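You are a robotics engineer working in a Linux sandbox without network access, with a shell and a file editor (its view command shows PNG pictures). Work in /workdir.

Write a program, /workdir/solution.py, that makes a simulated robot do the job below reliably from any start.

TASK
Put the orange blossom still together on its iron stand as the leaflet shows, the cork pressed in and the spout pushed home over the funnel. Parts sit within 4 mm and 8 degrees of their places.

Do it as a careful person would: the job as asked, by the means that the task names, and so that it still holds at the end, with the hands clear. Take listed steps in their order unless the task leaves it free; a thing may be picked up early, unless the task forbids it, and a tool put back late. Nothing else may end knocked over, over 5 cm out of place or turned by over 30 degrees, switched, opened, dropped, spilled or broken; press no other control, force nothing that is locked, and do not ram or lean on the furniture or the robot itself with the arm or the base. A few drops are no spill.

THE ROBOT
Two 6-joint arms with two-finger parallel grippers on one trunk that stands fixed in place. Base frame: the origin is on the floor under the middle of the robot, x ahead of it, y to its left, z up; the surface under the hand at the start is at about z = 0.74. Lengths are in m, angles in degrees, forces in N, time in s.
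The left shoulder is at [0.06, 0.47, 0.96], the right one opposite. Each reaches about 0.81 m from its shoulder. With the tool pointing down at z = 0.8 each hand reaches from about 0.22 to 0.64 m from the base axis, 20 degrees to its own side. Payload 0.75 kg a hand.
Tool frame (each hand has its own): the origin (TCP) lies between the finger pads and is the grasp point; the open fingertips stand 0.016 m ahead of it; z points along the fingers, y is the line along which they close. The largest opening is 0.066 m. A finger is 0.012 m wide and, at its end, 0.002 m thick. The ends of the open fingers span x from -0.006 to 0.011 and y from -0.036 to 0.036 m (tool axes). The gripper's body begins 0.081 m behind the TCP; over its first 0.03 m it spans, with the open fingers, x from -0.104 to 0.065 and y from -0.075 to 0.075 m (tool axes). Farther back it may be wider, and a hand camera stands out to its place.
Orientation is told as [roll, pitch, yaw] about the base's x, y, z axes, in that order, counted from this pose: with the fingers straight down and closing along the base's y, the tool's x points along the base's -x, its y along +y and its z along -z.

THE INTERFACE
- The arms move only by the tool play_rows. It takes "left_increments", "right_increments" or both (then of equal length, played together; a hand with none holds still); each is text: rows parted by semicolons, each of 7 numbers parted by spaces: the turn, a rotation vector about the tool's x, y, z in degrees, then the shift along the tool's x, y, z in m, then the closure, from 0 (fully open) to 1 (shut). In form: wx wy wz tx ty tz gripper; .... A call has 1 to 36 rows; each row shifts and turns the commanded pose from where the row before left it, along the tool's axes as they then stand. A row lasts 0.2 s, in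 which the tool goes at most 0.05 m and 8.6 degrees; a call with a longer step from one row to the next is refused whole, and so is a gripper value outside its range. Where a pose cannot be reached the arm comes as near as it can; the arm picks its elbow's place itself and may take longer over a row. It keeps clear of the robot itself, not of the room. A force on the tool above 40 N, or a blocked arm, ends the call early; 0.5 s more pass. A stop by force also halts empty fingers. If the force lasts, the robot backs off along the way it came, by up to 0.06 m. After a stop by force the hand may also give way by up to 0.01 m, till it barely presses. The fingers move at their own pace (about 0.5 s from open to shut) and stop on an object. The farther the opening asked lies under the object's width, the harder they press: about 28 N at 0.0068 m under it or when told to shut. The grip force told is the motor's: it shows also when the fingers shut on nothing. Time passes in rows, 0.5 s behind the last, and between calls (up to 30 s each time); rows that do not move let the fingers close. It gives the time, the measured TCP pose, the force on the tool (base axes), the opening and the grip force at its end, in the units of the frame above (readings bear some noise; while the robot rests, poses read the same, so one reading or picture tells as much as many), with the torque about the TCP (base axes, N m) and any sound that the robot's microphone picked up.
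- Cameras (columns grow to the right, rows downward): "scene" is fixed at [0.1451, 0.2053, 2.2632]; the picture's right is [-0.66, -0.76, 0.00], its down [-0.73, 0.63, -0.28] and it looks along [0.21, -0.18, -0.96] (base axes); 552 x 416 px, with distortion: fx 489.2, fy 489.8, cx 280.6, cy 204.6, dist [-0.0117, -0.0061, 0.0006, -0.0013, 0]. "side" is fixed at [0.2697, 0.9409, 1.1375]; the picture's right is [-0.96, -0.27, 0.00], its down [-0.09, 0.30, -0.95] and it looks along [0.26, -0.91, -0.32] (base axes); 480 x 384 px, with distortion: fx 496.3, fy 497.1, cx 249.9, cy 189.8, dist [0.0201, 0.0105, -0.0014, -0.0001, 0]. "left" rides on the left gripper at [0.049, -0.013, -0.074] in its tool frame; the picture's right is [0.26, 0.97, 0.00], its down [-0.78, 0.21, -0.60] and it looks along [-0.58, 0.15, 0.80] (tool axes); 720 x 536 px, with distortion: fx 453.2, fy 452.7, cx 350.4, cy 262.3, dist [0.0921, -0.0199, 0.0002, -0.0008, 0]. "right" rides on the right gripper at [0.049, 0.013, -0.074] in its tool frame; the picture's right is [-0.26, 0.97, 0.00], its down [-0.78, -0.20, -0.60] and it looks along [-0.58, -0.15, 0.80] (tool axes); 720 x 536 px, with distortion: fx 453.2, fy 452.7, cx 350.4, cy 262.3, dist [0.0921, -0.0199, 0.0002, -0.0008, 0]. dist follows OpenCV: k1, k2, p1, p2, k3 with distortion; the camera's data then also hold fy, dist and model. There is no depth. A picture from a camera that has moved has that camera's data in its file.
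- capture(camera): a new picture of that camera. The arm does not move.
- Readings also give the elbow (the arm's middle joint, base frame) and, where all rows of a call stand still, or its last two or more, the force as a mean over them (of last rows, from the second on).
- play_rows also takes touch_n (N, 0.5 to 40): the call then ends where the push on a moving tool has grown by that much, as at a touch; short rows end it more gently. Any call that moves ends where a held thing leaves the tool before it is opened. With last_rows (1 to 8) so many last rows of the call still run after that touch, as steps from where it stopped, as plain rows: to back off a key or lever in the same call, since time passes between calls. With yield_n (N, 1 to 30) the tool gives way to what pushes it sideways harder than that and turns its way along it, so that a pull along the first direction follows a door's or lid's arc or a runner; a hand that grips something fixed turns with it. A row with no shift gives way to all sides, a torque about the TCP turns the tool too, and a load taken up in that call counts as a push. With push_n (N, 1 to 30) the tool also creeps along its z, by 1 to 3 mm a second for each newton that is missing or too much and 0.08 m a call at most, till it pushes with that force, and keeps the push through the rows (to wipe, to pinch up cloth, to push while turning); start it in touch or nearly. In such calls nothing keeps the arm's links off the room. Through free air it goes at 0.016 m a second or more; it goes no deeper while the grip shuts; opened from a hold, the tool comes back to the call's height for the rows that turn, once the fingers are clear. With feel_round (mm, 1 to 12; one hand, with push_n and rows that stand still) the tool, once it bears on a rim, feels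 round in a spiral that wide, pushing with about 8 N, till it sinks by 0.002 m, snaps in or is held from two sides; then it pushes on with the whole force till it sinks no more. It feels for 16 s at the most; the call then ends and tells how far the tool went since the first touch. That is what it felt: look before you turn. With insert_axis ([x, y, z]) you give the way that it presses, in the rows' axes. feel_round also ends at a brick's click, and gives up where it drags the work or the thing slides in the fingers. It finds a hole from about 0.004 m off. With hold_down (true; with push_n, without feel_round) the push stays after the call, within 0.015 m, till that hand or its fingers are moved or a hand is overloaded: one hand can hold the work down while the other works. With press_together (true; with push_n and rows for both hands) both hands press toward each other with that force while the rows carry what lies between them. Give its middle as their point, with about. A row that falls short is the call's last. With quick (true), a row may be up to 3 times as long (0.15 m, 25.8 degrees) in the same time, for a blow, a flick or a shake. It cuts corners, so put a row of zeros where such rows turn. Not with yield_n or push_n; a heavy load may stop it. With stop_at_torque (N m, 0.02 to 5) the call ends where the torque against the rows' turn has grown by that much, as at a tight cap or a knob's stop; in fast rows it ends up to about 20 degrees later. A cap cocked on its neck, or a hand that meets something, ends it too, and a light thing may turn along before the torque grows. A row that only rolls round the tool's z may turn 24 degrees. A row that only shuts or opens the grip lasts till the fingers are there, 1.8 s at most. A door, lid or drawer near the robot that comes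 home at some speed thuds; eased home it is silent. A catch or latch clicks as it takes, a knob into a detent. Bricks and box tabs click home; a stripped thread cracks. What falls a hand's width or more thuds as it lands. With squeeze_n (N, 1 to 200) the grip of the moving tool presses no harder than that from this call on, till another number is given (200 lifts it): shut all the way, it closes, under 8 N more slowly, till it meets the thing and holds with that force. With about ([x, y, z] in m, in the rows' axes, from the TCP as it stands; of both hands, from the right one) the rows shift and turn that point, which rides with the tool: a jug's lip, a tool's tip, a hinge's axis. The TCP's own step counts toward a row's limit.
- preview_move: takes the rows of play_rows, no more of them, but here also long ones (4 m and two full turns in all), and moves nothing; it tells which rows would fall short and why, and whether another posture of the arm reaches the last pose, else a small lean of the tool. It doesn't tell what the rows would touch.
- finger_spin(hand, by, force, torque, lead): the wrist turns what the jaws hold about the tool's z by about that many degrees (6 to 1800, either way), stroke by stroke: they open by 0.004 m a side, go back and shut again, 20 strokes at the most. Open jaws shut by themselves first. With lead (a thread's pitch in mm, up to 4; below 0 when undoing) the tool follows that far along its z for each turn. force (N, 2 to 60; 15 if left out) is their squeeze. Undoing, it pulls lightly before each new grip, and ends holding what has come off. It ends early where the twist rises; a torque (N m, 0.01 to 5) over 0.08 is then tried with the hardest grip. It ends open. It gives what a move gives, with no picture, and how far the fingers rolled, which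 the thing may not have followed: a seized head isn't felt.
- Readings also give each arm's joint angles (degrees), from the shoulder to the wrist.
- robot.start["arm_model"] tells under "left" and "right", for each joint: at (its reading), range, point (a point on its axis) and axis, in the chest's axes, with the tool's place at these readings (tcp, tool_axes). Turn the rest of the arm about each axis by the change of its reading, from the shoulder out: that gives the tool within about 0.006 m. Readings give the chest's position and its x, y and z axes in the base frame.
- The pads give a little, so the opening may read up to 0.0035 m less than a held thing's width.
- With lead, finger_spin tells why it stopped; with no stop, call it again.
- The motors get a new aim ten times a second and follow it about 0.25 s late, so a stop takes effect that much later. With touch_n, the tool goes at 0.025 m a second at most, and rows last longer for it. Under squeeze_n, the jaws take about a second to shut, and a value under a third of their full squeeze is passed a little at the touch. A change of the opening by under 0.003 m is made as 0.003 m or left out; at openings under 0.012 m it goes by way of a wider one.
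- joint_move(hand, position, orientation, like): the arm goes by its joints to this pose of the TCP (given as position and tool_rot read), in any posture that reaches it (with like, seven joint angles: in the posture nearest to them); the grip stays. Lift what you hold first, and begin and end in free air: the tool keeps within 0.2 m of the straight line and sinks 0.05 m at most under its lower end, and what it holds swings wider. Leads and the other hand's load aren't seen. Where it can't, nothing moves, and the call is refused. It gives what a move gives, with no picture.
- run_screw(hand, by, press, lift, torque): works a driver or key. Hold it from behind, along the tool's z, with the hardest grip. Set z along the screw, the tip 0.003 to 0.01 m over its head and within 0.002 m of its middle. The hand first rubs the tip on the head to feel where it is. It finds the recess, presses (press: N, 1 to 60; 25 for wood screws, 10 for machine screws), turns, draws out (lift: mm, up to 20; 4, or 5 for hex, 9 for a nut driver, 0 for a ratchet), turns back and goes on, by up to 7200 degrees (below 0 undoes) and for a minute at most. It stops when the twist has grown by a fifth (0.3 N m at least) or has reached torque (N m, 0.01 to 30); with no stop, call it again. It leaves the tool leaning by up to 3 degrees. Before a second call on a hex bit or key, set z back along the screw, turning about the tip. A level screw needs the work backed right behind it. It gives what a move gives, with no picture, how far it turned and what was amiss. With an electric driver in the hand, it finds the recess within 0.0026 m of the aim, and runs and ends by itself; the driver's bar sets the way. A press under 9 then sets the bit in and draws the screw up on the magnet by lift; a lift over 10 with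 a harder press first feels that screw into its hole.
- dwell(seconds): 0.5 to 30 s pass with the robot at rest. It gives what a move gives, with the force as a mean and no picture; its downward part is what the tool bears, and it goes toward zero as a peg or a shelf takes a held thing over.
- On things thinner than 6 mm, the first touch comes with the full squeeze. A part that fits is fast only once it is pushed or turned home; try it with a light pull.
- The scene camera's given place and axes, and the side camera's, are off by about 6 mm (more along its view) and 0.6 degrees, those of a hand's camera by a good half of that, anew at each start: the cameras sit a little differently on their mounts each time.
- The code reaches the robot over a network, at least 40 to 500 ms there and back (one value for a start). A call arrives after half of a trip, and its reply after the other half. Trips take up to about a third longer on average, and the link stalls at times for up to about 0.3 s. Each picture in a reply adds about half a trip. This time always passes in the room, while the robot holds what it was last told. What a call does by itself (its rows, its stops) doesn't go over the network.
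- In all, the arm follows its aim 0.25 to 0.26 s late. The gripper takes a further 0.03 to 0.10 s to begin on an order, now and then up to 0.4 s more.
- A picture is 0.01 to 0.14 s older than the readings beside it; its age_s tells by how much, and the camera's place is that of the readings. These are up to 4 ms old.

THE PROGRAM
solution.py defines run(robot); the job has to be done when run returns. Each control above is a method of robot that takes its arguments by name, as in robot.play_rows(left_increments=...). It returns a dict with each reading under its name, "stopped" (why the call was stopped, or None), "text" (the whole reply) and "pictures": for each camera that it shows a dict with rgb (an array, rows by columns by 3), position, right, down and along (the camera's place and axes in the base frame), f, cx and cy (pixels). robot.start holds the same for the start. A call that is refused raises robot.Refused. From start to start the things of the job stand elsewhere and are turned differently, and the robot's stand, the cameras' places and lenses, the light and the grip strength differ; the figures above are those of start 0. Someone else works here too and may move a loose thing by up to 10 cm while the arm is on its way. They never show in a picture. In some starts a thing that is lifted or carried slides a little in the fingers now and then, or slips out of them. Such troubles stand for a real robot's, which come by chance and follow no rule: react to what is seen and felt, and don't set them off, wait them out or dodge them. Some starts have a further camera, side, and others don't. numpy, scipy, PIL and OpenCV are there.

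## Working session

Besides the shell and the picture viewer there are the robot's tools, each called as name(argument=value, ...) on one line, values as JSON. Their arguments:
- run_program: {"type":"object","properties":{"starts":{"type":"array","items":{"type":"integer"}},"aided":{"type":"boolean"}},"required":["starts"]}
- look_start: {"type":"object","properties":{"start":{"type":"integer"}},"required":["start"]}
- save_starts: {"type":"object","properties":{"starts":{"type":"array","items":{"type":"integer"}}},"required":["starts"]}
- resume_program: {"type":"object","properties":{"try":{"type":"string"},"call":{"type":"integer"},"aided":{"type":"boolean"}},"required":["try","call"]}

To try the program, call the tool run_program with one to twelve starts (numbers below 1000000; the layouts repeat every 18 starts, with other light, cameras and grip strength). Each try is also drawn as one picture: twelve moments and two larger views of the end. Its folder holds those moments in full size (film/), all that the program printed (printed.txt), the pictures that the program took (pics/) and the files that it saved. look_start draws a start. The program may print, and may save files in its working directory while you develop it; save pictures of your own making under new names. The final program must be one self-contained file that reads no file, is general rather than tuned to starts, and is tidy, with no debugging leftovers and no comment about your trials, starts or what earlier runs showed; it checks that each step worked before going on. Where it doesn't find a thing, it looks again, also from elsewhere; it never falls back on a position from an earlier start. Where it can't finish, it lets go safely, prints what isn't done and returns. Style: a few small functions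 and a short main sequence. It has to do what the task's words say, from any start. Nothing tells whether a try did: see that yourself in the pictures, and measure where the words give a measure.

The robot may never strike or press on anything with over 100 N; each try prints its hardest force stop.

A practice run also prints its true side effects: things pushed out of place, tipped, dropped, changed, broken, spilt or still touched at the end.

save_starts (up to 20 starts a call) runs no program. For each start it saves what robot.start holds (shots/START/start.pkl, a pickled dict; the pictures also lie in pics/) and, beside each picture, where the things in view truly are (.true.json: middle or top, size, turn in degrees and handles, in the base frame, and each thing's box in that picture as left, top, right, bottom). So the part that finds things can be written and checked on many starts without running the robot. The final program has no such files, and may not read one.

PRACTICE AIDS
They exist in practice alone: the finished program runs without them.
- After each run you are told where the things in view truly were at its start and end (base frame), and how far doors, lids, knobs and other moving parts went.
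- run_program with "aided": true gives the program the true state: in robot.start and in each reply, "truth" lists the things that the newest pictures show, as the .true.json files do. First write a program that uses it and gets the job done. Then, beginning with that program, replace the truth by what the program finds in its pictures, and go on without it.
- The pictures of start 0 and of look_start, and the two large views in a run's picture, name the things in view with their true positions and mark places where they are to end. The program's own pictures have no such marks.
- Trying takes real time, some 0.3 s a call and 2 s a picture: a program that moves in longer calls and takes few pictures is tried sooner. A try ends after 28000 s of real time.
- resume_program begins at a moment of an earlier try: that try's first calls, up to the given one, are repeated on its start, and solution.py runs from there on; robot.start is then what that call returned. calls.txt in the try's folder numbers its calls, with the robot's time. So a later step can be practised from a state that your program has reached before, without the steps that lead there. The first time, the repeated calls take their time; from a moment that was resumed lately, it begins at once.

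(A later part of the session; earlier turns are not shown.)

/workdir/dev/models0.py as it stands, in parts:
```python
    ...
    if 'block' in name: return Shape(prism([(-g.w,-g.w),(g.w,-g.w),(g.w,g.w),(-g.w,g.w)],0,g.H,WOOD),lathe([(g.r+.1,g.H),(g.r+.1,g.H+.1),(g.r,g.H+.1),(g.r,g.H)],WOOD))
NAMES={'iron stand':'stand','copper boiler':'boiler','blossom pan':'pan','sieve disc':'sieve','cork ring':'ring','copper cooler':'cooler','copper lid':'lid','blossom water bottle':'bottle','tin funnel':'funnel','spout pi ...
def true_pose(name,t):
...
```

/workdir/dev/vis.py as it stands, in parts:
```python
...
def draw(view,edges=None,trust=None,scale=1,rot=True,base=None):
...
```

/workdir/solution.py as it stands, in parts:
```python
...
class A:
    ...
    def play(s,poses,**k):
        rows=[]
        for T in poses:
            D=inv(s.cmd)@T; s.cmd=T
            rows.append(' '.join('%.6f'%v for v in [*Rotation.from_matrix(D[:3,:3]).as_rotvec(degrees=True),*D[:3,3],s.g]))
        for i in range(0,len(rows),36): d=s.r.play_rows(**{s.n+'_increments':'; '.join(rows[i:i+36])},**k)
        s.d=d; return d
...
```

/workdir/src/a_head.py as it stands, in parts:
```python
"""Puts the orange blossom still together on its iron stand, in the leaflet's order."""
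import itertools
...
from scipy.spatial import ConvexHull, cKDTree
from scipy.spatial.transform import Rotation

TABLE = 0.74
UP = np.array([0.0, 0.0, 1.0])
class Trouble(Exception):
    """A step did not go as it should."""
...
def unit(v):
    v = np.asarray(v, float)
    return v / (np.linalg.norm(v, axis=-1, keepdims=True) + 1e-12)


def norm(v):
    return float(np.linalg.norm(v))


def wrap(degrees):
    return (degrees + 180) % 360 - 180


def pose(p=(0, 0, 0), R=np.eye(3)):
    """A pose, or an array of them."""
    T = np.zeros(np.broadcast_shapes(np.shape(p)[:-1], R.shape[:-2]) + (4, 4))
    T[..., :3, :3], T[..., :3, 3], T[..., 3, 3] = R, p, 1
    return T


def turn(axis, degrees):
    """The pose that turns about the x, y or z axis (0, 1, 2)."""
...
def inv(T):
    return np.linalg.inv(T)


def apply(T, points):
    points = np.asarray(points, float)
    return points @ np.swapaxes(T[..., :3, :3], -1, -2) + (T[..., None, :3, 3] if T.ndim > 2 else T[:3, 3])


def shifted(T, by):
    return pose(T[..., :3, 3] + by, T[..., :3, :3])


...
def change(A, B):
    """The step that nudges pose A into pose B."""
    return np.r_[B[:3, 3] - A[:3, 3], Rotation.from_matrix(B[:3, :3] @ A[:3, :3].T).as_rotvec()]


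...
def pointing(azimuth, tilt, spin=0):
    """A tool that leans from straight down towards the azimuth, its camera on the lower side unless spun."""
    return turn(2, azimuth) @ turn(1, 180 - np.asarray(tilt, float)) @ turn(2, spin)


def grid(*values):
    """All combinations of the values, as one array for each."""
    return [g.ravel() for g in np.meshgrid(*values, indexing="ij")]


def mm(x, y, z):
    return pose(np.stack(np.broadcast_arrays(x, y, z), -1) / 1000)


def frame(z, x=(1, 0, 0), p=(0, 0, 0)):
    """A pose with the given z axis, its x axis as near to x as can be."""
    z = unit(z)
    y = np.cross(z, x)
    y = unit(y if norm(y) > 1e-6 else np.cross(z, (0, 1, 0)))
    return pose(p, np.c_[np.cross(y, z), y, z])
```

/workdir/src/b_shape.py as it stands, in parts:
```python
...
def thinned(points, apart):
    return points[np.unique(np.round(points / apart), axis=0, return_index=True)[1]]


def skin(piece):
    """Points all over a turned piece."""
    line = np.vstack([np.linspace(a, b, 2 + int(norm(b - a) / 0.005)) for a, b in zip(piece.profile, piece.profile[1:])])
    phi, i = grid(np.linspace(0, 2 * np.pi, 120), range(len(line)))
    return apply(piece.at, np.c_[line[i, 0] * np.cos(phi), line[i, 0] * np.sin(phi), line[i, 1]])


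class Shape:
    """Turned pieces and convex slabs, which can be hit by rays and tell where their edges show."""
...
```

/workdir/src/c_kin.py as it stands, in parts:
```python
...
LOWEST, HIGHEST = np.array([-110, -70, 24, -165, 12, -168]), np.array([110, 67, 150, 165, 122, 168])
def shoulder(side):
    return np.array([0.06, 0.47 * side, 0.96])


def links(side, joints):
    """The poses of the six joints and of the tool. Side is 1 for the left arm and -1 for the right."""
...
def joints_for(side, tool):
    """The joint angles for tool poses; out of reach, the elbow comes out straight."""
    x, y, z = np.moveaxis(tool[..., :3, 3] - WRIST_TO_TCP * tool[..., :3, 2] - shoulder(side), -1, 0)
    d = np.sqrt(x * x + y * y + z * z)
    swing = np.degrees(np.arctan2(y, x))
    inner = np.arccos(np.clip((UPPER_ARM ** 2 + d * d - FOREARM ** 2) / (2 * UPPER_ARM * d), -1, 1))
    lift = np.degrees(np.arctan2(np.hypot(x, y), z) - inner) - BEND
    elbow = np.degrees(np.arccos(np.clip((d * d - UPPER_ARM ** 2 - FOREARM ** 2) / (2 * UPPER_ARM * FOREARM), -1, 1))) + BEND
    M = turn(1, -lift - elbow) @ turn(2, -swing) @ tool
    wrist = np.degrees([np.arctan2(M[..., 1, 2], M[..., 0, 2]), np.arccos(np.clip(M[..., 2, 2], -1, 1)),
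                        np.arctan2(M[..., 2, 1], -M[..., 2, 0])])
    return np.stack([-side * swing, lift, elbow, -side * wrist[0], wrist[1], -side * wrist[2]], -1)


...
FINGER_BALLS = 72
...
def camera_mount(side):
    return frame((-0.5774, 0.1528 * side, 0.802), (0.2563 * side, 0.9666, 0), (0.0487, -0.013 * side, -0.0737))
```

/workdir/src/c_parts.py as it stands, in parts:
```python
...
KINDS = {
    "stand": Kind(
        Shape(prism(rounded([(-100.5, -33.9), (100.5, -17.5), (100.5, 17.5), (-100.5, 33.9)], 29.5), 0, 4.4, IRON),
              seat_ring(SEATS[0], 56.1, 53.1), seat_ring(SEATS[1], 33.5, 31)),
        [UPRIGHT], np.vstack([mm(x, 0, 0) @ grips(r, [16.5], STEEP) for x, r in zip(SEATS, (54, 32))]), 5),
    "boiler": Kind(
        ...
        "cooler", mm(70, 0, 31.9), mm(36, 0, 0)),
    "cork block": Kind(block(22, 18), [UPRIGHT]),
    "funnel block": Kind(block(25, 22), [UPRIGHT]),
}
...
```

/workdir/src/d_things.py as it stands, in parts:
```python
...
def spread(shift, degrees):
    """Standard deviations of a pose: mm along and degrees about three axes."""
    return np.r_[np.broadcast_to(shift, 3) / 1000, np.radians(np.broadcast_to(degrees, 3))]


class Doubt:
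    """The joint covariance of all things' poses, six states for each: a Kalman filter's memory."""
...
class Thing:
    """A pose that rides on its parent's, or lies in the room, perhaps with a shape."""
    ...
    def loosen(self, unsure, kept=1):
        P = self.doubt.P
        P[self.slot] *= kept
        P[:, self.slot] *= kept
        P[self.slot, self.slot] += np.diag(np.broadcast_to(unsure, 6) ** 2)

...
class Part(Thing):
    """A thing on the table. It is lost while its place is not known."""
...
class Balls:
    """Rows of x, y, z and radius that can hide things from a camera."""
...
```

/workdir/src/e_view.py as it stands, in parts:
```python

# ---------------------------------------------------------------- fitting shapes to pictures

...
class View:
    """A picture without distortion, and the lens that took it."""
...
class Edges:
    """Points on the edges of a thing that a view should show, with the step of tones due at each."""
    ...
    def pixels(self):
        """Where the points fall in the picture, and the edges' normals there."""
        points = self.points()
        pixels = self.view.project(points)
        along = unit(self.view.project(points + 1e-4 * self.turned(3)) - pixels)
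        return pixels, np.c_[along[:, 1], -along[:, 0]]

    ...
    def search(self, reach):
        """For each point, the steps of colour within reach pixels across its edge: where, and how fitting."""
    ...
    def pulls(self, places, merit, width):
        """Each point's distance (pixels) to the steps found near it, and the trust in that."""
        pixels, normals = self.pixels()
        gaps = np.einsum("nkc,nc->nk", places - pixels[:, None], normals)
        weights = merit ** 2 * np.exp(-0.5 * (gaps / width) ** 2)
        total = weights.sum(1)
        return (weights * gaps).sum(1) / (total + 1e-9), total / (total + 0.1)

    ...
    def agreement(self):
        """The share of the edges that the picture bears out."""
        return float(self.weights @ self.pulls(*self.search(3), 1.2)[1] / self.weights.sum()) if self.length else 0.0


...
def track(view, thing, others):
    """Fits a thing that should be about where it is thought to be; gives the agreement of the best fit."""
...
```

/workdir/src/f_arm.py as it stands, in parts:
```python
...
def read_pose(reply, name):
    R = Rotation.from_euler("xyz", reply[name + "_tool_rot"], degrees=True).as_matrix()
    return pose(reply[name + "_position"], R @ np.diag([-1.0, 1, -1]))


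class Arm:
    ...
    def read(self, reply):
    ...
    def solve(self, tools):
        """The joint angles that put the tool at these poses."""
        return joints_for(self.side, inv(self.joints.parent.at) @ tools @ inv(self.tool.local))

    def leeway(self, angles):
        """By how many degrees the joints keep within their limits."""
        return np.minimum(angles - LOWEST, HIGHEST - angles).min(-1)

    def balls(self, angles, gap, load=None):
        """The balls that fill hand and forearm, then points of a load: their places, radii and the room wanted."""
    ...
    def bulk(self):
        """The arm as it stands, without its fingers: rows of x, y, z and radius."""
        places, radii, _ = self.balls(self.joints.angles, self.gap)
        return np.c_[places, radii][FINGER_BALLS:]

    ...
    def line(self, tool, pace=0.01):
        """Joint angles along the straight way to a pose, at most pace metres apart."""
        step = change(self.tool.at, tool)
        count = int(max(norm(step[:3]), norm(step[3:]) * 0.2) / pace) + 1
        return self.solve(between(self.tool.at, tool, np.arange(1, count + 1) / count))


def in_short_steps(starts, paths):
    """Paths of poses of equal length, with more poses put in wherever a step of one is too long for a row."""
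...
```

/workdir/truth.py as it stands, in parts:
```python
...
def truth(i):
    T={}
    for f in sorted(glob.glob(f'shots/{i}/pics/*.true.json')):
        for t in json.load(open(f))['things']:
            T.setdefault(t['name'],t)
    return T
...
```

```bash
cd /workdir && cat > src/g_bench.py <<'E'


# ---------------------------------------------------------------- the robot at its table

FAIR = 0.3                                          # the least agreement of edges that counts as a sighting
FAR = 0.70                                          # the leaflet and the wall stand beyond this x
LEVERS = np.radians([0.6, 0.6, 0.45, 0.3, 0.3, 0.3])   # about how far a degree of each joint carries the hand


class Room:
    """What an arm has to keep clear of: the table, the parts on it and perhaps the other arm."""

    def __init__(self, bench, skip=(), arm=None):
        skins = [part.skin() for part in bench.parts.values() if part not in skip]
        self.tree = cKDTree(np.vstack(skins))
        self.floor = TABLE + (0 if bench.surveyed else 0.12)
        self.arm = np.c_[*arm.balls(arm.joints.angles, arm.gap)[:2]][np.r_[:FINGER_BALLS:4, FINGER_BALLS:FINGER_BALLS + 19]] if arm else None

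    def around(self, places, radii):
        """The free distance round each ball."""
        free = np.minimum(self.tree.query(places, distance_upper_bound=0.1)[0], places[..., 2] - self.floor)
        if self.arm is not None:
            gaps = cdist(places.reshape(-1, 3), self.arm[:, :3]) - self.arm[:, 3]
            free = np.minimum(free, gaps.min(1).reshape(free.shape))
        return free - radii


class Bench:
    """The robot, and all that it knows of its arms and the things before it."""

    def __init__(self, robot):
        self.robot, self.doubt, self.surveyed = robot, Doubt(), False
        self.arms = [Arm(self.doubt, name, side, robot.start) for name, side in (("left", 1), ("right", -1))]
        self.parts = {name: Part(self.doubt, name) for name in KINDS}

    def other(self, arm):
        return self.arms[arm is self.arms[0]]

    def play(self, paths, **options):
        """Runs the arms along paths of joint angles, one row for each."""
        commands = in_short_steps([arm.aim for arm in paths], [arm.commands(path) for arm, path in paths.items()])
        for first in range(0, len(commands[0]), 36):
            rows = {arm.name + "_increments": "; ".join(arm.rows(c[first:first + 36])) for arm, c in zip(paths, commands)}
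            reply = self.robot.play_rows(**rows, **options)
            for arm in self.arms:
                arm.read(reply)
            cut_short = reply["stopped"] or next((key for key in reply if "out of reach" in key), None)
            if cut_short:
                for arm in paths:
                    arm.aim = read_pose(reply, arm.name)
                raise Trouble(f"the arm stopped ({cut_short})")

    def follow(self, arm, path):
        """A move through free air, which also teaches how far the joints sag."""
        self.play({arm: path})
        arm.sag = np.clip(arm.sag + path[-1] - arm.joints.angles, -4, 4)

    def move(self, arm, tool, within=0.001, pace=0.01):
        """Goes straight to a pose and makes up for what is missing."""
        for _ in range(5):
            path = arm.line(tool, pace)
            if arm.leeway(path).min() < -3:
                raise Trouble("a pose is out of reach")
            self.follow(arm, path)
            off = change(arm.tool.at, tool)
            if max(norm(off[:3]), 0.1 * norm(off[3:])) < within:
                return

    def grip(self, arm, opening, **options):
        arm.opening = min(opening, WIDEST)
        self.play({arm: [arm.joints.angles] * 4}, **options)

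    def travel(self, arm, tool):
        """Goes to a pose by the shortest way that keeps well clear of everything."""
        start, end = arm.joints.angles, arm.solve(tool)
        room = Room(self, [arm.held], self.other(arm))
        load = None if arm.held is None else apply(arm.held.local, thinned(arm.held.shape.skin, 0.02))
        places, radii, _ = arm.balls(np.array([start, end]), arm.gap, load)
        least, far = min(0.012, room.around(places, radii).min() - 0.003), max(FAR, (places[..., 0] + radii).max())
        best = (np.inf, None)
        for corners in sorted(detours(arm, start, end), key=length):
            if length(corners) >= best[0]:
                break
            places = arm.balls(strung(corners, 0.015), arm.gap, load)[0]
            free = room.around(places, radii).min(1)
            beyond = np.maximum((places[..., 0] + radii).max(1) - far, 0)
            cost = length(corners) + 4 * np.maximum(0.04 - free, 0).sum() + 4 * beyond.sum()
            if free.min() > least and cost < best[0]:
                best = (cost, corners)
        if best[1] is None:
            raise Trouble(f"the {arm.name} arm has no free way")
        self.follow(arm, strung(best[1], 0.035 if arm.held is None else 0.025, pause=2))

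    def park(self, arm):
        home = pose((0.32, 0.47 * arm.side, 1.1)) @ pointing(0, 10)
        if norm(change(arm.tool.at, home)[:3]) > 0.04:
            self.travel(arm, home)

    def viewpoint(self, arm, point, reach, steepness, shun=()):
        """A tool pose from which the camera sees a point from about that far and steeply, and not from shunned bearings."""
        bearing, slope, far, spin = grid(range(-135, 136, 15), range(10, 81, 10), reach * np.array([.8, 1, 1.25, 1.6, 2]), range(-90, 91, 30))
        sight = arm.lens.local @ frame((0, -0.2, 1))
        sight = frame(sight[:3, 2], p=sight[:3, 3])
        eyes = pose(point) @ pointing(bearing, 90 - slope, spin) @ mm(0, 0, -1000 * far)
        angles = arm.solve(eyes @ inv(sight))
        cost = abs(slope - steepness) / 25 + 2.5 * abs(np.log(far / reach)) + abs(spin) / 120
        cost += abs((angles - arm.joints.angles) * LEVERS).max(1) / 2 + np.maximum(15 - arm.leeway(angles), 0) / 15
        cost += sum(np.maximum(60 - abs(wrap(bearing - b)), 0) / 25 for b in shun)
        chosen = [i for i in np.argsort(cost) if arm.leeway(angles[i]) > 2][:400]
        room = Room(self, [], self.other(arm))
        places, radii, _ = arm.balls(angles[chosen], WIDEST)
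        free = (room.around(places, radii).min(1) > 0.035) & ((places[..., 0] + radii).max(1) < FAR)
        lines = point + unit(eyes[chosen, :3, 3] - point)[:, None] * np.linspace(0.11, 0.8 * reach, 8)[:, None]
        cost = cost[chosen] + np.maximum(0.04 - room.around(lines, 0).min(1), 0) / 0.015
        if not free.any():
            raise Trouble(f"the {arm.name} camera has no free view")
        best = np.array(chosen)[free][cost[free].argmin()]
        return eyes[best] @ inv(sight), bearing[best]

    def watch(self, arm, point, reach=0.24, steepness=30, shun=()):
        """Takes the camera to look at a point; gives the bearing along which it looks."""
        tool, bearing = self.viewpoint(arm, point, reach, steepness, shun)
        arm.opening = WIDEST
        self.travel(arm, tool)
        return bearing

    def scenery(self, arm):
        """All that may show in the arm's camera."""
        parts = [part for part in self.parts.values() if not part.lost]
        return [*parts, *self.arms[0].fingers, *self.arms[1].fingers, Balls(self.other(arm).bulk())]

    def look(self, arm, picture=None):
        """Takes a picture and fits all known things that show in it, the plainest first; gives the view and their agreement."""
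        view = View(picture or self.robot.capture(camera=arm.name)["pictures"][arm.name], arm.lens)
        scenery = self.scenery(arm)
        for part in self.parts.values():
            part.loosen(spread(0.1, 0.05))
        shown = {thing: Edges(view, thing, scenery, 7) for thing in scenery[:-1] if thing not in arm.fingers}
        view.scores = {}
        for thing in sorted(shown, key=lambda t: -shown[t].weights.sum()):
            if shown[thing].length > 70 and shown[thing].share > 0.12:
                view.scores[thing] = track(view, thing, scenery), shown[thing].share
        return view

    def calibrate(self, arm):
        """Finds how the camera sits on the hand, from the open fingers in its picture."""
        view = View(self.robot.capture(camera=arm.name)["pictures"][arm.name], arm.lens)
        jaws = Thing(self.doubt, arm.tool, shape=Shape(*(Prism(*(apply(jaw.local, end) for end in jaw.shape.prisms[0][:2]), HAND)
                                                         for jaw in arm.fingers)))
        return track(view, jaws, [])


def detours(arm, start, end):
    """Ways between two postures, as lists of corners: straight, or raised and drawn in on the way."""
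    tools = links(arm.side, np.array([start, end]))[:, 6]
    inward = unit((shoulder(arm.side) - tools[:, :3, 3]) * (1, 1, 0))
    yield [start, end]
    for lift, pull in zip(*grid((0.04, 0.08, 0.13, 0.19, 0.26), (0, 0.07, 0.15))):
        first, second = np.clip(joints_for(arm.side, shifted(tools, lift * UP + pull * inward)), LOWEST, HIGHEST)
        yield from ([start, first, end], [start, second, end], [start, first, second, end])


def length(corners):
    return abs(np.diff(corners, axis=0) * LEVERS).max(1).sum()


def strung(corners, pace, pause=0):
    """Postures along the corners, pace metres apart, pausing at each."""
    legs = [np.linspace(a, b, 2 + int(length([a, b]) / pace))[1:] for a, b in zip(corners, corners[1:])]
    return np.vstack([np.vstack([leg, *[leg[-1]] * pause]) for leg in legs])
E
sed -i 's/^from scipy.spatial.transform/from scipy.spatial.distance import cdist\nfrom scipy.spatial.transform/' src/a_head.py
mv src/c_kin.py src/c0_kin.py 2>/dev/null; mv src/c_parts.py src/c1_parts.py
cat > build.py <<'E'
import sys,glob
src=''.join(open(f).read() for f in sorted(glob.glob('/workdir/src/*.py')))
for extra in sys.argv[1:]: src+='\n\n'+open('/workdir/dev/'+extra+'.py').read()
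open('/workdir/solution.py','w').write(src)
E
cat > dev/base.py <<'E'
import glob,pickle,json,time,os,sys
exec(''.join(open(f).read() for f in sorted(glob.glob('/workdir/src/*.py'))))
exec(open('/workdir/dev/draw.py').read())
E
cat > dev/draw.py <<'E'
TRUE_NAMES={'iron stand':'stand','copper boiler':'boiler','blossom pan':'pan','sieve disc':'sieve','cork ring':'ring','copper cooler':'cooler','copper lid':'lid','blossom water bottle':'bottle','tin funnel':'funnel','spout pipe':'spout','cork stopper':'cork','stopper block':'cork block','funnel block':'funnel block'}
CENTRES={'stand':(0,0,8.4),'boiler':(0,0,50),'pan':(0,0,36.5),'sieve':(0,0,15.5),'ring':(0,0,5),'cooler':(5,0,52.5),'lid':(0,0,25),'bottle':(0,0,52),'funnel':(0,0,23),'spout':(43,0,-10),'cork':(0,0,13.5),'cork block':(0,0,9),'funnel block':(0,0,11)}
def true_pose(name,t):
    c=np.array(t['centre']); Y=turn(2,t['yaw'])
    R=Y@turn(0,90) if name=='spout' else turn(0,180) if name=='cork' else turn(2,180)@turn(1,62) if t['tilt']>30 else Y
    return pose(c)@R@inv(mm(*CENTRES[name]))
def overlay(view,things,others,scale=1,rot=True):
    im=np.clip(255*(view.rgb/255)**0.75,0,255).astype(np.uint8)[:,:,::-1].copy()
    if scale!=1: im=cv2.resize(im,None,fx=scale,fy=scale,interpolation=cv2.INTER_CUBIC)
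    for t in things:
        try: e=Edges(view,t,others,6/scale)
        except Exception: continue
        if not e.length: continue
        tr=e.pulls(*e.search(3),1.2)[1]
        for p,g in zip(e.pixels()[0],tr):
            cv2.circle(im,tuple(np.round(((p+.5)*scale-.5)*16).astype(int)),14,(0,255,0) if g>0.4 else (255,0,255),-1,cv2.LINE_AA,4)
    return im[::-1,::-1].copy() if rot else im
def label(im,t,row=0):
    cv2.putText(im,t,(3,14+15*row),0,0.45,(0,0,0),3); cv2.putText(im,t,(3,14+15*row),0,0.45,(0,255,255),1); return im
def sheet(fn,ims,cols):
    H=max(i.shape[0] for i in ims); W=max(i.shape[1] for i in ims)
    ims=[cv2.copyMakeBorder(i,0,H-i.shape[0],0,W-i.shape[1],0) for i in ims]
    while len(ims)%cols: ims.append(np.zeros_like(ims[0]))
    cv2.imwrite(fn,np.vstack([np.hstack(ims[r:r+cols]) for r in range(0,len(ims),cols)]))
E
cat > dev/fake.py <<'E'
class Fake:
    """kinematic stand-in for the robot"""
    class Refused(Exception): pass
    def __init__(s,n):
        s.start=pickle.load(open(f'/workdir/shots/{n}/start.pkl','rb')); s.T={h:read_pose(s.start,h) for h in('left','right')}; s.g={'left':0,'right':0}; s.calls=0; s.rows=0
        s.truth={TRUE_NAMES[t['name']]:t for f in glob.glob(f'/workdir/shots/{n}/pics/*.true.json') for t in json.load(open(f))['things'] if t['name'] in TRUE_NAMES}
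    def play_rows(s,**k):
        s.calls+=1
        for h in s.T:
            for r in k.get(h+'_increments','').split(';'):
                if r.strip():
                    v=np.array(r.split(),float); assert norm(v[:3])<=8.6 and norm(v[3:6])<=.05 and 0<=v[6]<=1,v
                    s.T[h]=s.T[h]@pose(v[3:6],Rotation.from_rotvec(v[:3],degrees=True).as_matrix()); s.g[h]=v[6]; s.rows+=1
        d={'stopped':None}
        for h,T in s.T.items():
            d[h+'_position']=T[:3,3]; d[h+'_tool_rot']=Rotation.from_matrix(T[:3,:3]@np.diag([-1.,1,-1])).as_euler('xyz',degrees=True); d[h+'_finger_gap']=0.066*(1-s.g[h])
        return d
def known(n):
    r=Fake(n); b=Bench(r); b.surveyed=True
    for k,t in r.truth.items(): p=b.parts[k]; p.put(None,true_pose(k,t),spread(1,1)); p.lost=False
    return b
E
cat > dev/t20.py <<'E'
exec(open('/workdir/dev/base.py').read()); exec(open('/workdir/dev/fake.py').read())
np.set_printoptions(precision=3,suppress=True,linewidth=150)
b=Bench(Fake(0))
for a in b.arms:
    t=time.time(); print(track(View(b.robot.start['pictures'][a.name],a.lens),Thing(b.doubt,a.tool,shape=Shape(*(Prism(*(apply(jaw.local, end) for end in jaw.shape.prisms[0][:2]), HAND) for jaw in a.fingers))),[]),change(camera_mount(a.side),a.lens.local),time.time()-t)
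for a in b.arms: b.park(a)
for a in b.arms:
    for y in (0.48,0.24,0.02):
        t=time.time(); be=b.watch(a,np.array([0.5,y*a.side,TABLE]),0.42,70); e=a.lens.at[:3,3]
        print(a.name,y,be,e,a.joints.angles,time.time()-t)
    b.park(a)
print(b.robot.calls,b.robot.rows)
E
OMP_NUM_THREADS=1 python3 dev/t20.py
```

```text
0.7625157191524436 [ 0.001  0.001 -0.002 -0.002  0.001 -0.001] 0.13488125801086426
0.8195413028262346 [ 0.003  0.001 -0.002 -0.002 -0.001  0.   ] 0.1305065155029297
left 0.48 15 [0.367 0.443 1.129] [-2.378  0.013 92.756  7.832 91.289 13.14 ] 0.0498812198638916
left 0.24 -45 [0.398 0.341 1.135] [ 20.919  13.306  73.99    4.362  99.593 -23.849] 0.043410539627075195
left 0.02 -30 [0.376 0.091 1.135] [41.175 32.805 44.963 17.807 96.065 42.639] 0.044058799743652344
right 0.48 -15 [ 0.367 -0.443  1.129] [-2.6    0.419 92.319  7.68  91.5   12.934] 0.0441739559173584
right 0.24 45 [ 0.398 -0.341  1.135] [ 20.945  13.838  73.271   4.129  99.793 -23.835] 0.04392743110656738
right 0.02 30 [ 0.376 -0.091  1.135] [40.935 33.21  44.353 17.756 96.552 42.479] 0.044208526611328125
10 150
```

```bash
cd /workdir && cat > dev/x3.py <<'E'
import pickle
class Rec:
    def __init__(s,r): s.r=r; s.start=r.start; s.log=[]; s.Refused=r.Refused
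    def __getattr__(s,n):
        def f(**k):
            d=getattr(s.r,n)(**k); s.log.append((n,k,d)); return d
        return f
def run(robot):
    r=Rec(robot); b=Bench(r)
    for a in b.arms: print(b.calibrate(a))
    for a in b.arms: b.park(a)
    for a in b.arms:
        for y in (0.48,0.24,0.02):
            b.watch(a,np.array([0.52,y*a.side,TABLE]),0.42,70); r.capture(camera=a.name)
        b.park(a)
    pickle.dump((robot.start,r.log),open('log.pkl','wb'))
E
python3 build.py x3
```

```text
(no output)
```

run_program(starts=[18,19,20,21,22,23,24,25,26])

```text
start 18: the program ran to its end; ended at 43 s after 18 calls; force stops 0; side effects: none; picture: runs/012_start18/film.png
truly, at the start (base frame, m): iron stand middle [0.606, -0.096, 0.748], turned -112.0 degrees; copper boiler middle [0.44, 0.423, 0.79], turned -140.0 degrees; blossom pan middle [0.648, 0.439, 0.776], turned 84.0 degrees; sieve disc middle [0.421, 0.169, 0.755], turned -87.0 degrees; cork ring middle [0.598, 0.165, 0.745], turned -86.0 degrees; copper cooler middle [0.663, -0.433, 0.792], turned -52.0 degrees; copper lid middle [0.447, -0.598, 0.765], turned -80.0 degrees; blossom water bottle middle [0.437, -0.405, 0.792], turned -40.0 degrees; tin funnel middle [0.433, 0.028, 0.763], turned -2.0 degrees; spout pipe middle [0.424, -0.06, 0.748], turned -104.0 degrees; cork stopper middle [0.483, -0.261, 0.753], turned 39.0 degrees; funnel block middle [0.395, -0.165, 0.751], turned -90.0 degrees; stopper block middle [0.385, -0.25, 0.749], turned -90.0 degrees
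truly, at the end (base frame, m): iron stand middle [0.606, -0.096, 0.748], turned -112.0 degrees; copper boiler middle [0.44, 0.423, 0.79], turned -140.0 degrees; blossom pan middle [0.648, 0.439, 0.776], turned 84.0 degrees; sieve disc middle [0.421, 0.169, 0.755], turned -87.0 degrees; cork ring middle [0.598, 0.165, 0.745], turned -86.0 degrees; copper cooler middle [0.663, -0.433, 0.792], turned -52.0 degrees; copper lid middle [0.447, -0.598, 0.765], turned -80.0 degrees; blossom water bottle middle [0.437, -0.405, 0.792], turned -40.0 degrees; tin funnel middle [0.433, 0.028, 0.763], turned -2.0 degrees; spout pipe middle [0.424, -0.06, 0.748], turned -104.0 degrees; cork stopper middle [0.483, -0.261, 0.753], turned 39.0 degrees; stopper block middle [0.385, -0.25, 0.749], turned -90.0 degrees
0.7712949397728134
0.8256588573243414

start 19: the program ran to its end; ended at 40 s after 18 calls; force stops 0; side effects: none; picture: runs/012_start19/film.png
truly, at the start (base frame, m): iron stand middle [0.626, -0.074, 0.748], turned -92.0 degrees; copper boiler middle [0.403, 0.346, 0.79], turned 84.0 degrees; blossom pan middle [0.613, 0.393, 0.776], turned -7.0 degrees; sieve disc middle [0.43, 0.079, 0.755], turned -174.0 degrees; cork ring middle [0.596, 0.162, 0.745], turned -97.0 degrees; copper cooler middle [0.789, -0.435, 0.792], turned 14.0 degrees; copper lid middle [0.496, -0.557, 0.765], turned -56.0 degrees; blossom water bottle middle [0.474, -0.261, 0.792], turned 117.0 degrees; tin funnel middle [0.464, -0.386, 0.763], turned -139.0 degrees; spout pipe middle [0.487, -0.07, 0.748], turned -112.0 degrees; cork stopper middle [0.589, -0.256, 0.753], turned 144.0 degrees; stopper block middle [0.385, -0.25, 0.749], turned -90.0 degrees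; funnel block middle [0.395, -0.165, 0.751], turned -90.0 degrees
truly, at the end (base frame, m): iron stand middle [0.626, -0.074, 0.748], turned -92.0 degrees; copper boiler middle [0.403, 0.346, 0.79], turned 84.0 degrees; blossom pan middle [0.613, 0.393, 0.776], turned -7.0 degrees; sieve disc middle [0.43, 0.079, 0.755], turned -174.0 degrees; cork ring middle [0.596, 0.162, 0.745], turned -97.0 degrees; copper cooler middle [0.789, -0.435, 0.792], turned 14.0 degrees; copper lid middle [0.496, -0.557, 0.765], turned -56.0 degrees; blossom water bottle middle [0.474, -0.261, 0.792], turned 117.0 degrees; tin funnel middle [0.464, -0.386, 0.763], turned -139.0 degrees; spout pipe middle [0.487, -0.07, 0.748], turned -112.0 degrees; cork stopper middle [0.589, -0.256, 0.753], turned 144.0 degrees; stopper block middle [0.385, -0.25, 0.749], turned -90.0 degrees
0.7143328675704076
0.8487504259019643

start 20: the program ran to its end; ended at 38 s after 18 calls; force stops 0; side effects: none; picture: runs/012_start20/film.png
truly, at the start (base frame, m): iron stand middle [0.585, -0.186, 0.748], turned 76.0 degrees; copper boiler middle [0.397, 0.315, 0.79], turned -114.0 degrees; blossom pan middle [0.68, 0.372, 0.776], turned -134.0 degrees; sieve disc middle [0.398, 0.103, 0.755], turned -71.0 degrees; cork ring middle [0.619, 0.078, 0.745], turned -68.0 degrees; copper cooler middle [0.652, -0.56, 0.792], turned 166.0 degrees; copper lid middle [0.359, -0.43, 0.765], turned -123.0 degrees; blossom water bottle middle [0.619, -0.386, 0.792], turned 101.0 degrees; tin funnel middle [0.443, -0.247, 0.763], turned -14.0 degrees; spout pipe middle [0.413, -0.048, 0.748], turned -120.0 degrees; cork stopper middle [0.385, -0.168, 0.753], turned -41.0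 degrees; stopper block middle [0.335, -0.3, 0.749], turned -90.0 degrees; funnel block middle [0.345, -0.215, 0.751], turned -90.0 degrees
truly, at the end (base frame, m): iron stand middle [0.585, -0.186, 0.748], turned 76.0 degrees; copper boiler middle [0.397, 0.315, 0.79], turned -114.0 degrees; blossom pan middle [0.68, 0.372, 0.776], turned -134.0 degrees; sieve disc middle [0.398, 0.103, 0.755], turned -71.0 degrees; cork ring middle [0.619, 0.078, 0.745], turned -68.0 degrees; copper cooler middle [0.652, -0.56, 0.792], turned 166.0 degrees; copper lid middle [0.359, -0.43, 0.765], turned -123.0 degrees; blossom water bottle middle [0.619, -0.386, 0.792], turned 101.0 degrees; tin funnel middle [0.443, -0.247, 0.763], turned -14.0 degrees; spout pipe middle [0.413, -0.048, 0.748], turned -120.0 degrees; cork stopper middle [0.385, -0.168, 0.753], turned -41.0 degrees; stopper block middle [0.335, -0.3, 0.749], turned -90.0 degrees; funnel block middle [0.345, -0.215, 0.751], turned -90.0 degrees
0.7547346679437689
0.5968363288390156

start 21: the program ran to its end; ended at 41 s after 18 calls; force stops 0; side effects: none; picture: runs/012_start21/film.png
truly, at the start (base frame, m): iron stand middle [0.604, -0.084, 0.748], turned 166.0 degrees; copper boiler middle [0.425, 0.365, 0.79], turned 65.0 degrees; blossom pan middle [0.646, 0.415, 0.776], turned -11.0 degrees; sieve disc middle [0.4, 0.158, 0.755], turned 38.0 degrees; cork ring middle [0.654, 0.207, 0.745], turned 1.0 degrees; copper cooler middle [0.769, -0.412, 0.792], turned -13.0 degrees; copper lid middle [0.534, -0.505, 0.765], turned -149.0 degrees; blossom water bottle middle [0.372, -0.349, 0.792], turned -74.0 degrees; tin funnel middle [0.585, -0.287, 0.763], turned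 -25.0 degrees; spout pipe middle [0.394, -0.064, 0.748], turned -95.0 degrees; cork stopper middle [0.524, -0.372, 0.753], turned -9.0 degrees; stopper block middle [0.385, -0.25, 0.749], turned -90.0 degrees; funnel block middle [0.395, -0.165, 0.751], turned -90.0 degrees
truly, at the end (base frame, m): iron stand middle [0.604, -0.084, 0.748], turned 166.0 degrees; copper boiler middle [0.425, 0.365, 0.79], turned 65.0 degrees; blossom pan middle [0.646, 0.415, 0.776], turned -11.0 degrees; sieve disc middle [0.4, 0.158, 0.755], turned 38.0 degrees; cork ring middle [0.654, 0.207, 0.745], turned 1.0 degrees; copper cooler middle [0.769, -0.412, 0.792], turned -13.0 degrees; copper lid middle [0.534, -0.505, 0.765], turned -149.0 degrees; blossom water bottle middle [0.372, -0.349, 0.792], turned -74.0 degrees; tin funnel middle [0.585, -0.287, 0.763], turned -25.0 degrees; spout pipe middle [0.394, -0.064, 0.748], turned -95.0 degrees; cork stopper middle [0.524, -0.372, 0.753], turned -9.0 degrees; stopper block middle [0.385, -0.25, 0.749], turned -90.0 degrees
0.671381711008374
0.7919660546030878

start 22: the program ran to its end; ended at 38 s after 18 calls; force stops 0; side effects: none; picture: runs/012_start22/film.png
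truly, at the start (base frame, m): iron stand middle [0.593, -0.072, 0.748], turned 33.0 degrees; copper boiler middle [0.488, 0.358, 0.79], turned -159.0 degrees; blossom pan middle [0.724, 0.336, 0.776], turned 94.0 degrees; sieve disc middle [0.368, 0.129, 0.755], turned -1.0 degrees; cork ring middle [0.56, 0.155, 0.745], turned -78.0 degrees; copper cooler middle [0.642, -0.359, 0.792], turned -98.0 degrees; copper lid middle [0.432, -0.537, 0.765], turned 136.0 degrees; blossom water bottle middle [0.5, -0.359, 0.792], turned -139.0 degrees; tin funnel middle [0.493, -0.256, 0.763], turned 115.0 degrees; spout pipe middle [0.408, -0.045, 0.748], turned -86.0 degrees; cork stopper middle [0.436, -0.382, 0.753], turned 44.0 degrees; stopper block middle [0.385, -0.25, 0.749], turned -90.0 degrees; funnel block middle [0.395, -0.165, 0.751], turned -90.0 degrees
truly, at the end (base frame, m): iron stand middle [0.593, -0.072, 0.748], turned 33.0 degrees; copper boiler middle [0.488, 0.358, 0.79], turned -159.0 degrees; blossom pan middle [0.724, 0.336, 0.776], turned 94.0 degrees; sieve disc middle [0.368, 0.129, 0.755], turned -1.0 degrees; cork ring middle [0.56, 0.155, 0.745], turned -78.0 degrees; copper cooler middle [0.642, -0.359, 0.792], turned -98.0 degrees; copper lid middle [0.432, -0.537, 0.765], turned 136.0 degrees; blossom water bottle middle [0.5, -0.359, 0.792], turned -139.0 degrees; tin funnel middle [0.493, -0.256, 0.763], turned 115.0 degrees; spout pipe middle [0.408, -0.045, 0.748], turned -86.0 degrees; cork stopper middle [0.436, -0.382, 0.753], turned 44.0 degrees; stopper block middle [0.385, -0.25, 0.749], turned -90.0 degrees
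0.6513000640499584
0.7593274195804535

start 23: the program ran to its end; ended at 43 s after 18 calls; force stops 0; side effects: none; picture: runs/012_start23/film.png
truly, at the start (base frame, m): iron stand middle [0.513, -0.057, 0.748], turned -56.0 degrees; copper boiler middle [0.449, 0.47, 0.79], turned -102.0 degrees; blossom pan middle [0.66, 0.447, 0.776], turned -170.0 degrees; sieve disc middle [0.374, 0.286, 0.755], turned -114.0 degrees; cork ring middle [0.573, 0.218, 0.745], turned -84.0 degrees; copper cooler middle [0.631, -0.309, 0.792], turned -4.0 degrees; copper lid middle [0.369, -0.422, 0.765], turned 74.0 degrees; blossom water bottle middle [0.418, -0.25, 0.792], turned -10.0 degrees; tin funnel middle [0.298, -0.058, 0.756], turned -57.0 degrees; spout pipe middle [0.306, 0.094, 0.748], turned -94.0 degrees; cork stopper middle [0.293, -0.32, 0.753], turned -123.0 degrees; stopper block middle [0.335, -0.15, 0.749], turned -90.0 degrees; funnel block middle [0.345, -0.065, 0.751], turned -90.0 degrees
truly, at the end (base frame, m): iron stand middle [0.513, -0.057, 0.748], turned -56.0 degrees; copper boiler middle [0.449, 0.47, 0.79], turned -102.0 degrees; blossom pan middle [0.66, 0.447, 0.776], turned -170.0 degrees; sieve disc middle [0.374, 0.286, 0.755], turned -114.0 degrees; cork ring middle [0.573, 0.218, 0.745], turned -84.0 degrees; copper cooler middle [0.631, -0.309, 0.792], turned -4.0 degrees; copper lid middle [0.369, -0.422, 0.765], turned 74.0 degrees; blossom water bottle middle [0.418, -0.25, 0.792], turned -10.0 degrees; tin funnel middle [0.298, -0.058, 0.756], turned -57.0 degrees; spout pipe middle [0.306, 0.094, 0.748], turned -94.0 degrees; cork stopper middle [0.293, -0.32, 0.753], turned -123.0 degrees
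0.6234786203672628
0.7087860715983746

start 24: the program ran to its end; ended at 42 s after 18 calls; force stops 0; side effects: none; picture: runs/012_start24/film.png
truly, at the start (base frame, m): iron stand middle [0.589, -0.025, 0.748], turned 40.0 degrees; copper boiler middle [0.455, 0.467, 0.79], turned -5.0 degrees; blossom pan middle [0.725, 0.537, 0.776], turned -16.0 degrees; sieve disc middle [0.414, 0.211, 0.755], turned 88.0 degrees; cork ring middle [0.605, 0.258, 0.745], turned -92.0 degrees; copper cooler middle [0.623, -0.3, 0.792], turned 89.0 degrees; copper lid middle [0.438, -0.413, 0.765], turned -86.0 degrees; blossom water bottle middle [0.472, -0.233, 0.792], turned 160.0 degrees; tin funnel middle [0.367, -0.233, 0.763], turned 95.0 degrees; spout pipe middle [0.399, 0.077, 0.748], turned -98.0 degrees; cork stopper middle [0.339, -0.007, 0.753], turned -170.0 degrees; stopper block middle [0.385, -0.15, 0.749], turned -90.0 degrees; funnel block middle [0.395, -0.065, 0.751], turned -90.0 degrees
truly, at the end (base frame, m): iron stand middle [0.589, -0.025, 0.748], turned 40.0 degrees; copper boiler middle [0.455, 0.467, 0.79], turned -5.0 degrees; blossom pan middle [0.725, 0.537, 0.776], turned -16.0 degrees; sieve disc middle [0.414, 0.211, 0.755], turned 88.0 degrees; cork ring middle [0.605, 0.258, 0.745], turned -92.0 degrees; copper cooler middle [0.623, -0.3, 0.792], turned 89.0 degrees; copper lid middle [0.438, -0.413, 0.765], turned -86.0 degrees; blossom water bottle middle [0.472, -0.233, 0.792], turned 160.0 degrees; tin funnel middle [0.367, -0.233, 0.763], turned 95.0 degrees; spout pipe middle [0.399, 0.077, 0.748], turned -98.0 degrees; cork stopper middle [0.339, -0.007, 0.753], turned -170.0 degrees
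0.6776017843087013
0.790282185077718

start 25: the program ran to its end; ended at 42 s after 18 calls; force stops 0; side effects: none; picture: runs/012_start25/film.png
truly, at the start (base frame, m): iron stand middle [0.536, 0.021, 0.748], turned 53.0 degrees; copper boiler middle [0.464, 0.525, 0.79], turned -90.0 degrees; blossom pan middle [0.705, 0.501, 0.776], turned 172.0 degrees; sieve disc middle [0.394, 0.369, 0.755], turned 84.0 degrees; cork ring middle [0.619, 0.297, 0.745], turned -88.0 degrees; copper cooler middle [0.715, -0.26, 0.792], turned 173.0 degrees; copper lid middle [0.43, -0.452, 0.765], turned 147.0 degrees; blossom water bottle middle [0.471, -0.274, 0.792], turned 11.0 degrees; tin funnel middle [0.512, -0.19, 0.763], turned 161.0 degrees; spout pipe middle [0.327, 0.124, 0.748], turned -71.0 degrees; cork stopper middle [0.42, -0.168, 0.753], turned 37.0 degrees; stopper block middle [0.335, -0.1, 0.749], turned -90.0 degrees; funnel block middle [0.345, -0.015, 0.751], turned -90.0 degrees
truly, at the end (base frame, m): iron stand middle [0.536, 0.021, 0.748], turned 53.0 degrees; copper boiler middle [0.464, 0.525, 0.79], turned -90.0 degrees; blossom pan middle [0.705, 0.501, 0.776], turned 172.0 degrees; sieve disc middle [0.394, 0.369, 0.755], turned 84.0 degrees; cork ring middle [0.619, 0.297, 0.745], turned -88.0 degrees; copper cooler middle [0.715, -0.26, 0.792], turned 173.0 degrees; copper lid middle [0.43, -0.452, 0.765], turned 147.0 degrees; blossom water bottle middle [0.471, -0.274, 0.792], turned 11.0 degrees; tin funnel middle [0.512, -0.19, 0.763], turned 161.0 degrees; spout pipe middle [0.327, 0.124, 0.748], turned -71.0 degrees; cork stopper middle [0.42, -0.168, 0.753], turned 37.0 degrees
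0.6177181565179731
0.7873222652459074

start 26: the program ran to its end; ended at 39 s after 18 calls; force stops 0; side effects: none; picture: runs/012_start26/film.png
truly, at the start (base frame, m): iron stand middle [0.62, -0.06, 0.748], turned 101.0 degrees; copper boiler middle [0.44, 0.44, 0.79], turned 10.0 degrees; blossom pan middle [0.638, 0.425, 0.776], turned -91.0 degrees; sieve disc middle [0.399, 0.219, 0.755], turned -169.0 degrees; cork ring middle [0.604, 0.239, 0.745], turned 162.0 degrees; copper cooler middle [0.66, -0.339, 0.792], turned 170.0 degrees; copper lid middle [0.406, -0.491, 0.765], turned 173.0 degrees; blossom water bottle middle [0.492, -0.261, 0.792], turned -117.0 degrees; tin funnel middle [0.472, -0.019, 0.763], turned 32.0 degrees; spout pipe middle [0.408, 0.084, 0.748], turned -76.0 degrees; cork stopper middle [0.362, -0.262, 0.753], turned -86.0 degrees; stopper block middle [0.385, -0.15, 0.749], turned -90.0 degrees; funnel block middle [0.395, -0.065, 0.751], turned -90.0 degrees
truly, at the end (base frame, m): iron stand middle [0.62, -0.06, 0.748], turned 101.0 degrees; copper boiler middle [0.44, 0.44, 0.79], turned 10.0 degrees; blossom pan middle [0.638, 0.425, 0.776], turned -91.0 degrees; sieve disc middle [0.399, 0.219, 0.755], turned -169.0 degrees; cork ring middle [0.604, 0.239, 0.745], turned 162.0 degrees; copper cooler middle [0.66, -0.339, 0.792], turned 170.0 degrees; copper lid middle [0.406, -0.491, 0.765], turned 173.0 degrees; blossom water bottle middle [0.492, -0.261, 0.792], turned -117.0 degrees; tin funnel middle [0.472, -0.019, 0.763], turned 32.0 degrees; spout pipe middle [0.408, 0.084, 0.748], turned -76.0 degrees; cork stopper middle [0.362, -0.262, 0.753], turned -86.0 degrees
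0.7428421397994676
0.8480102082177731
```

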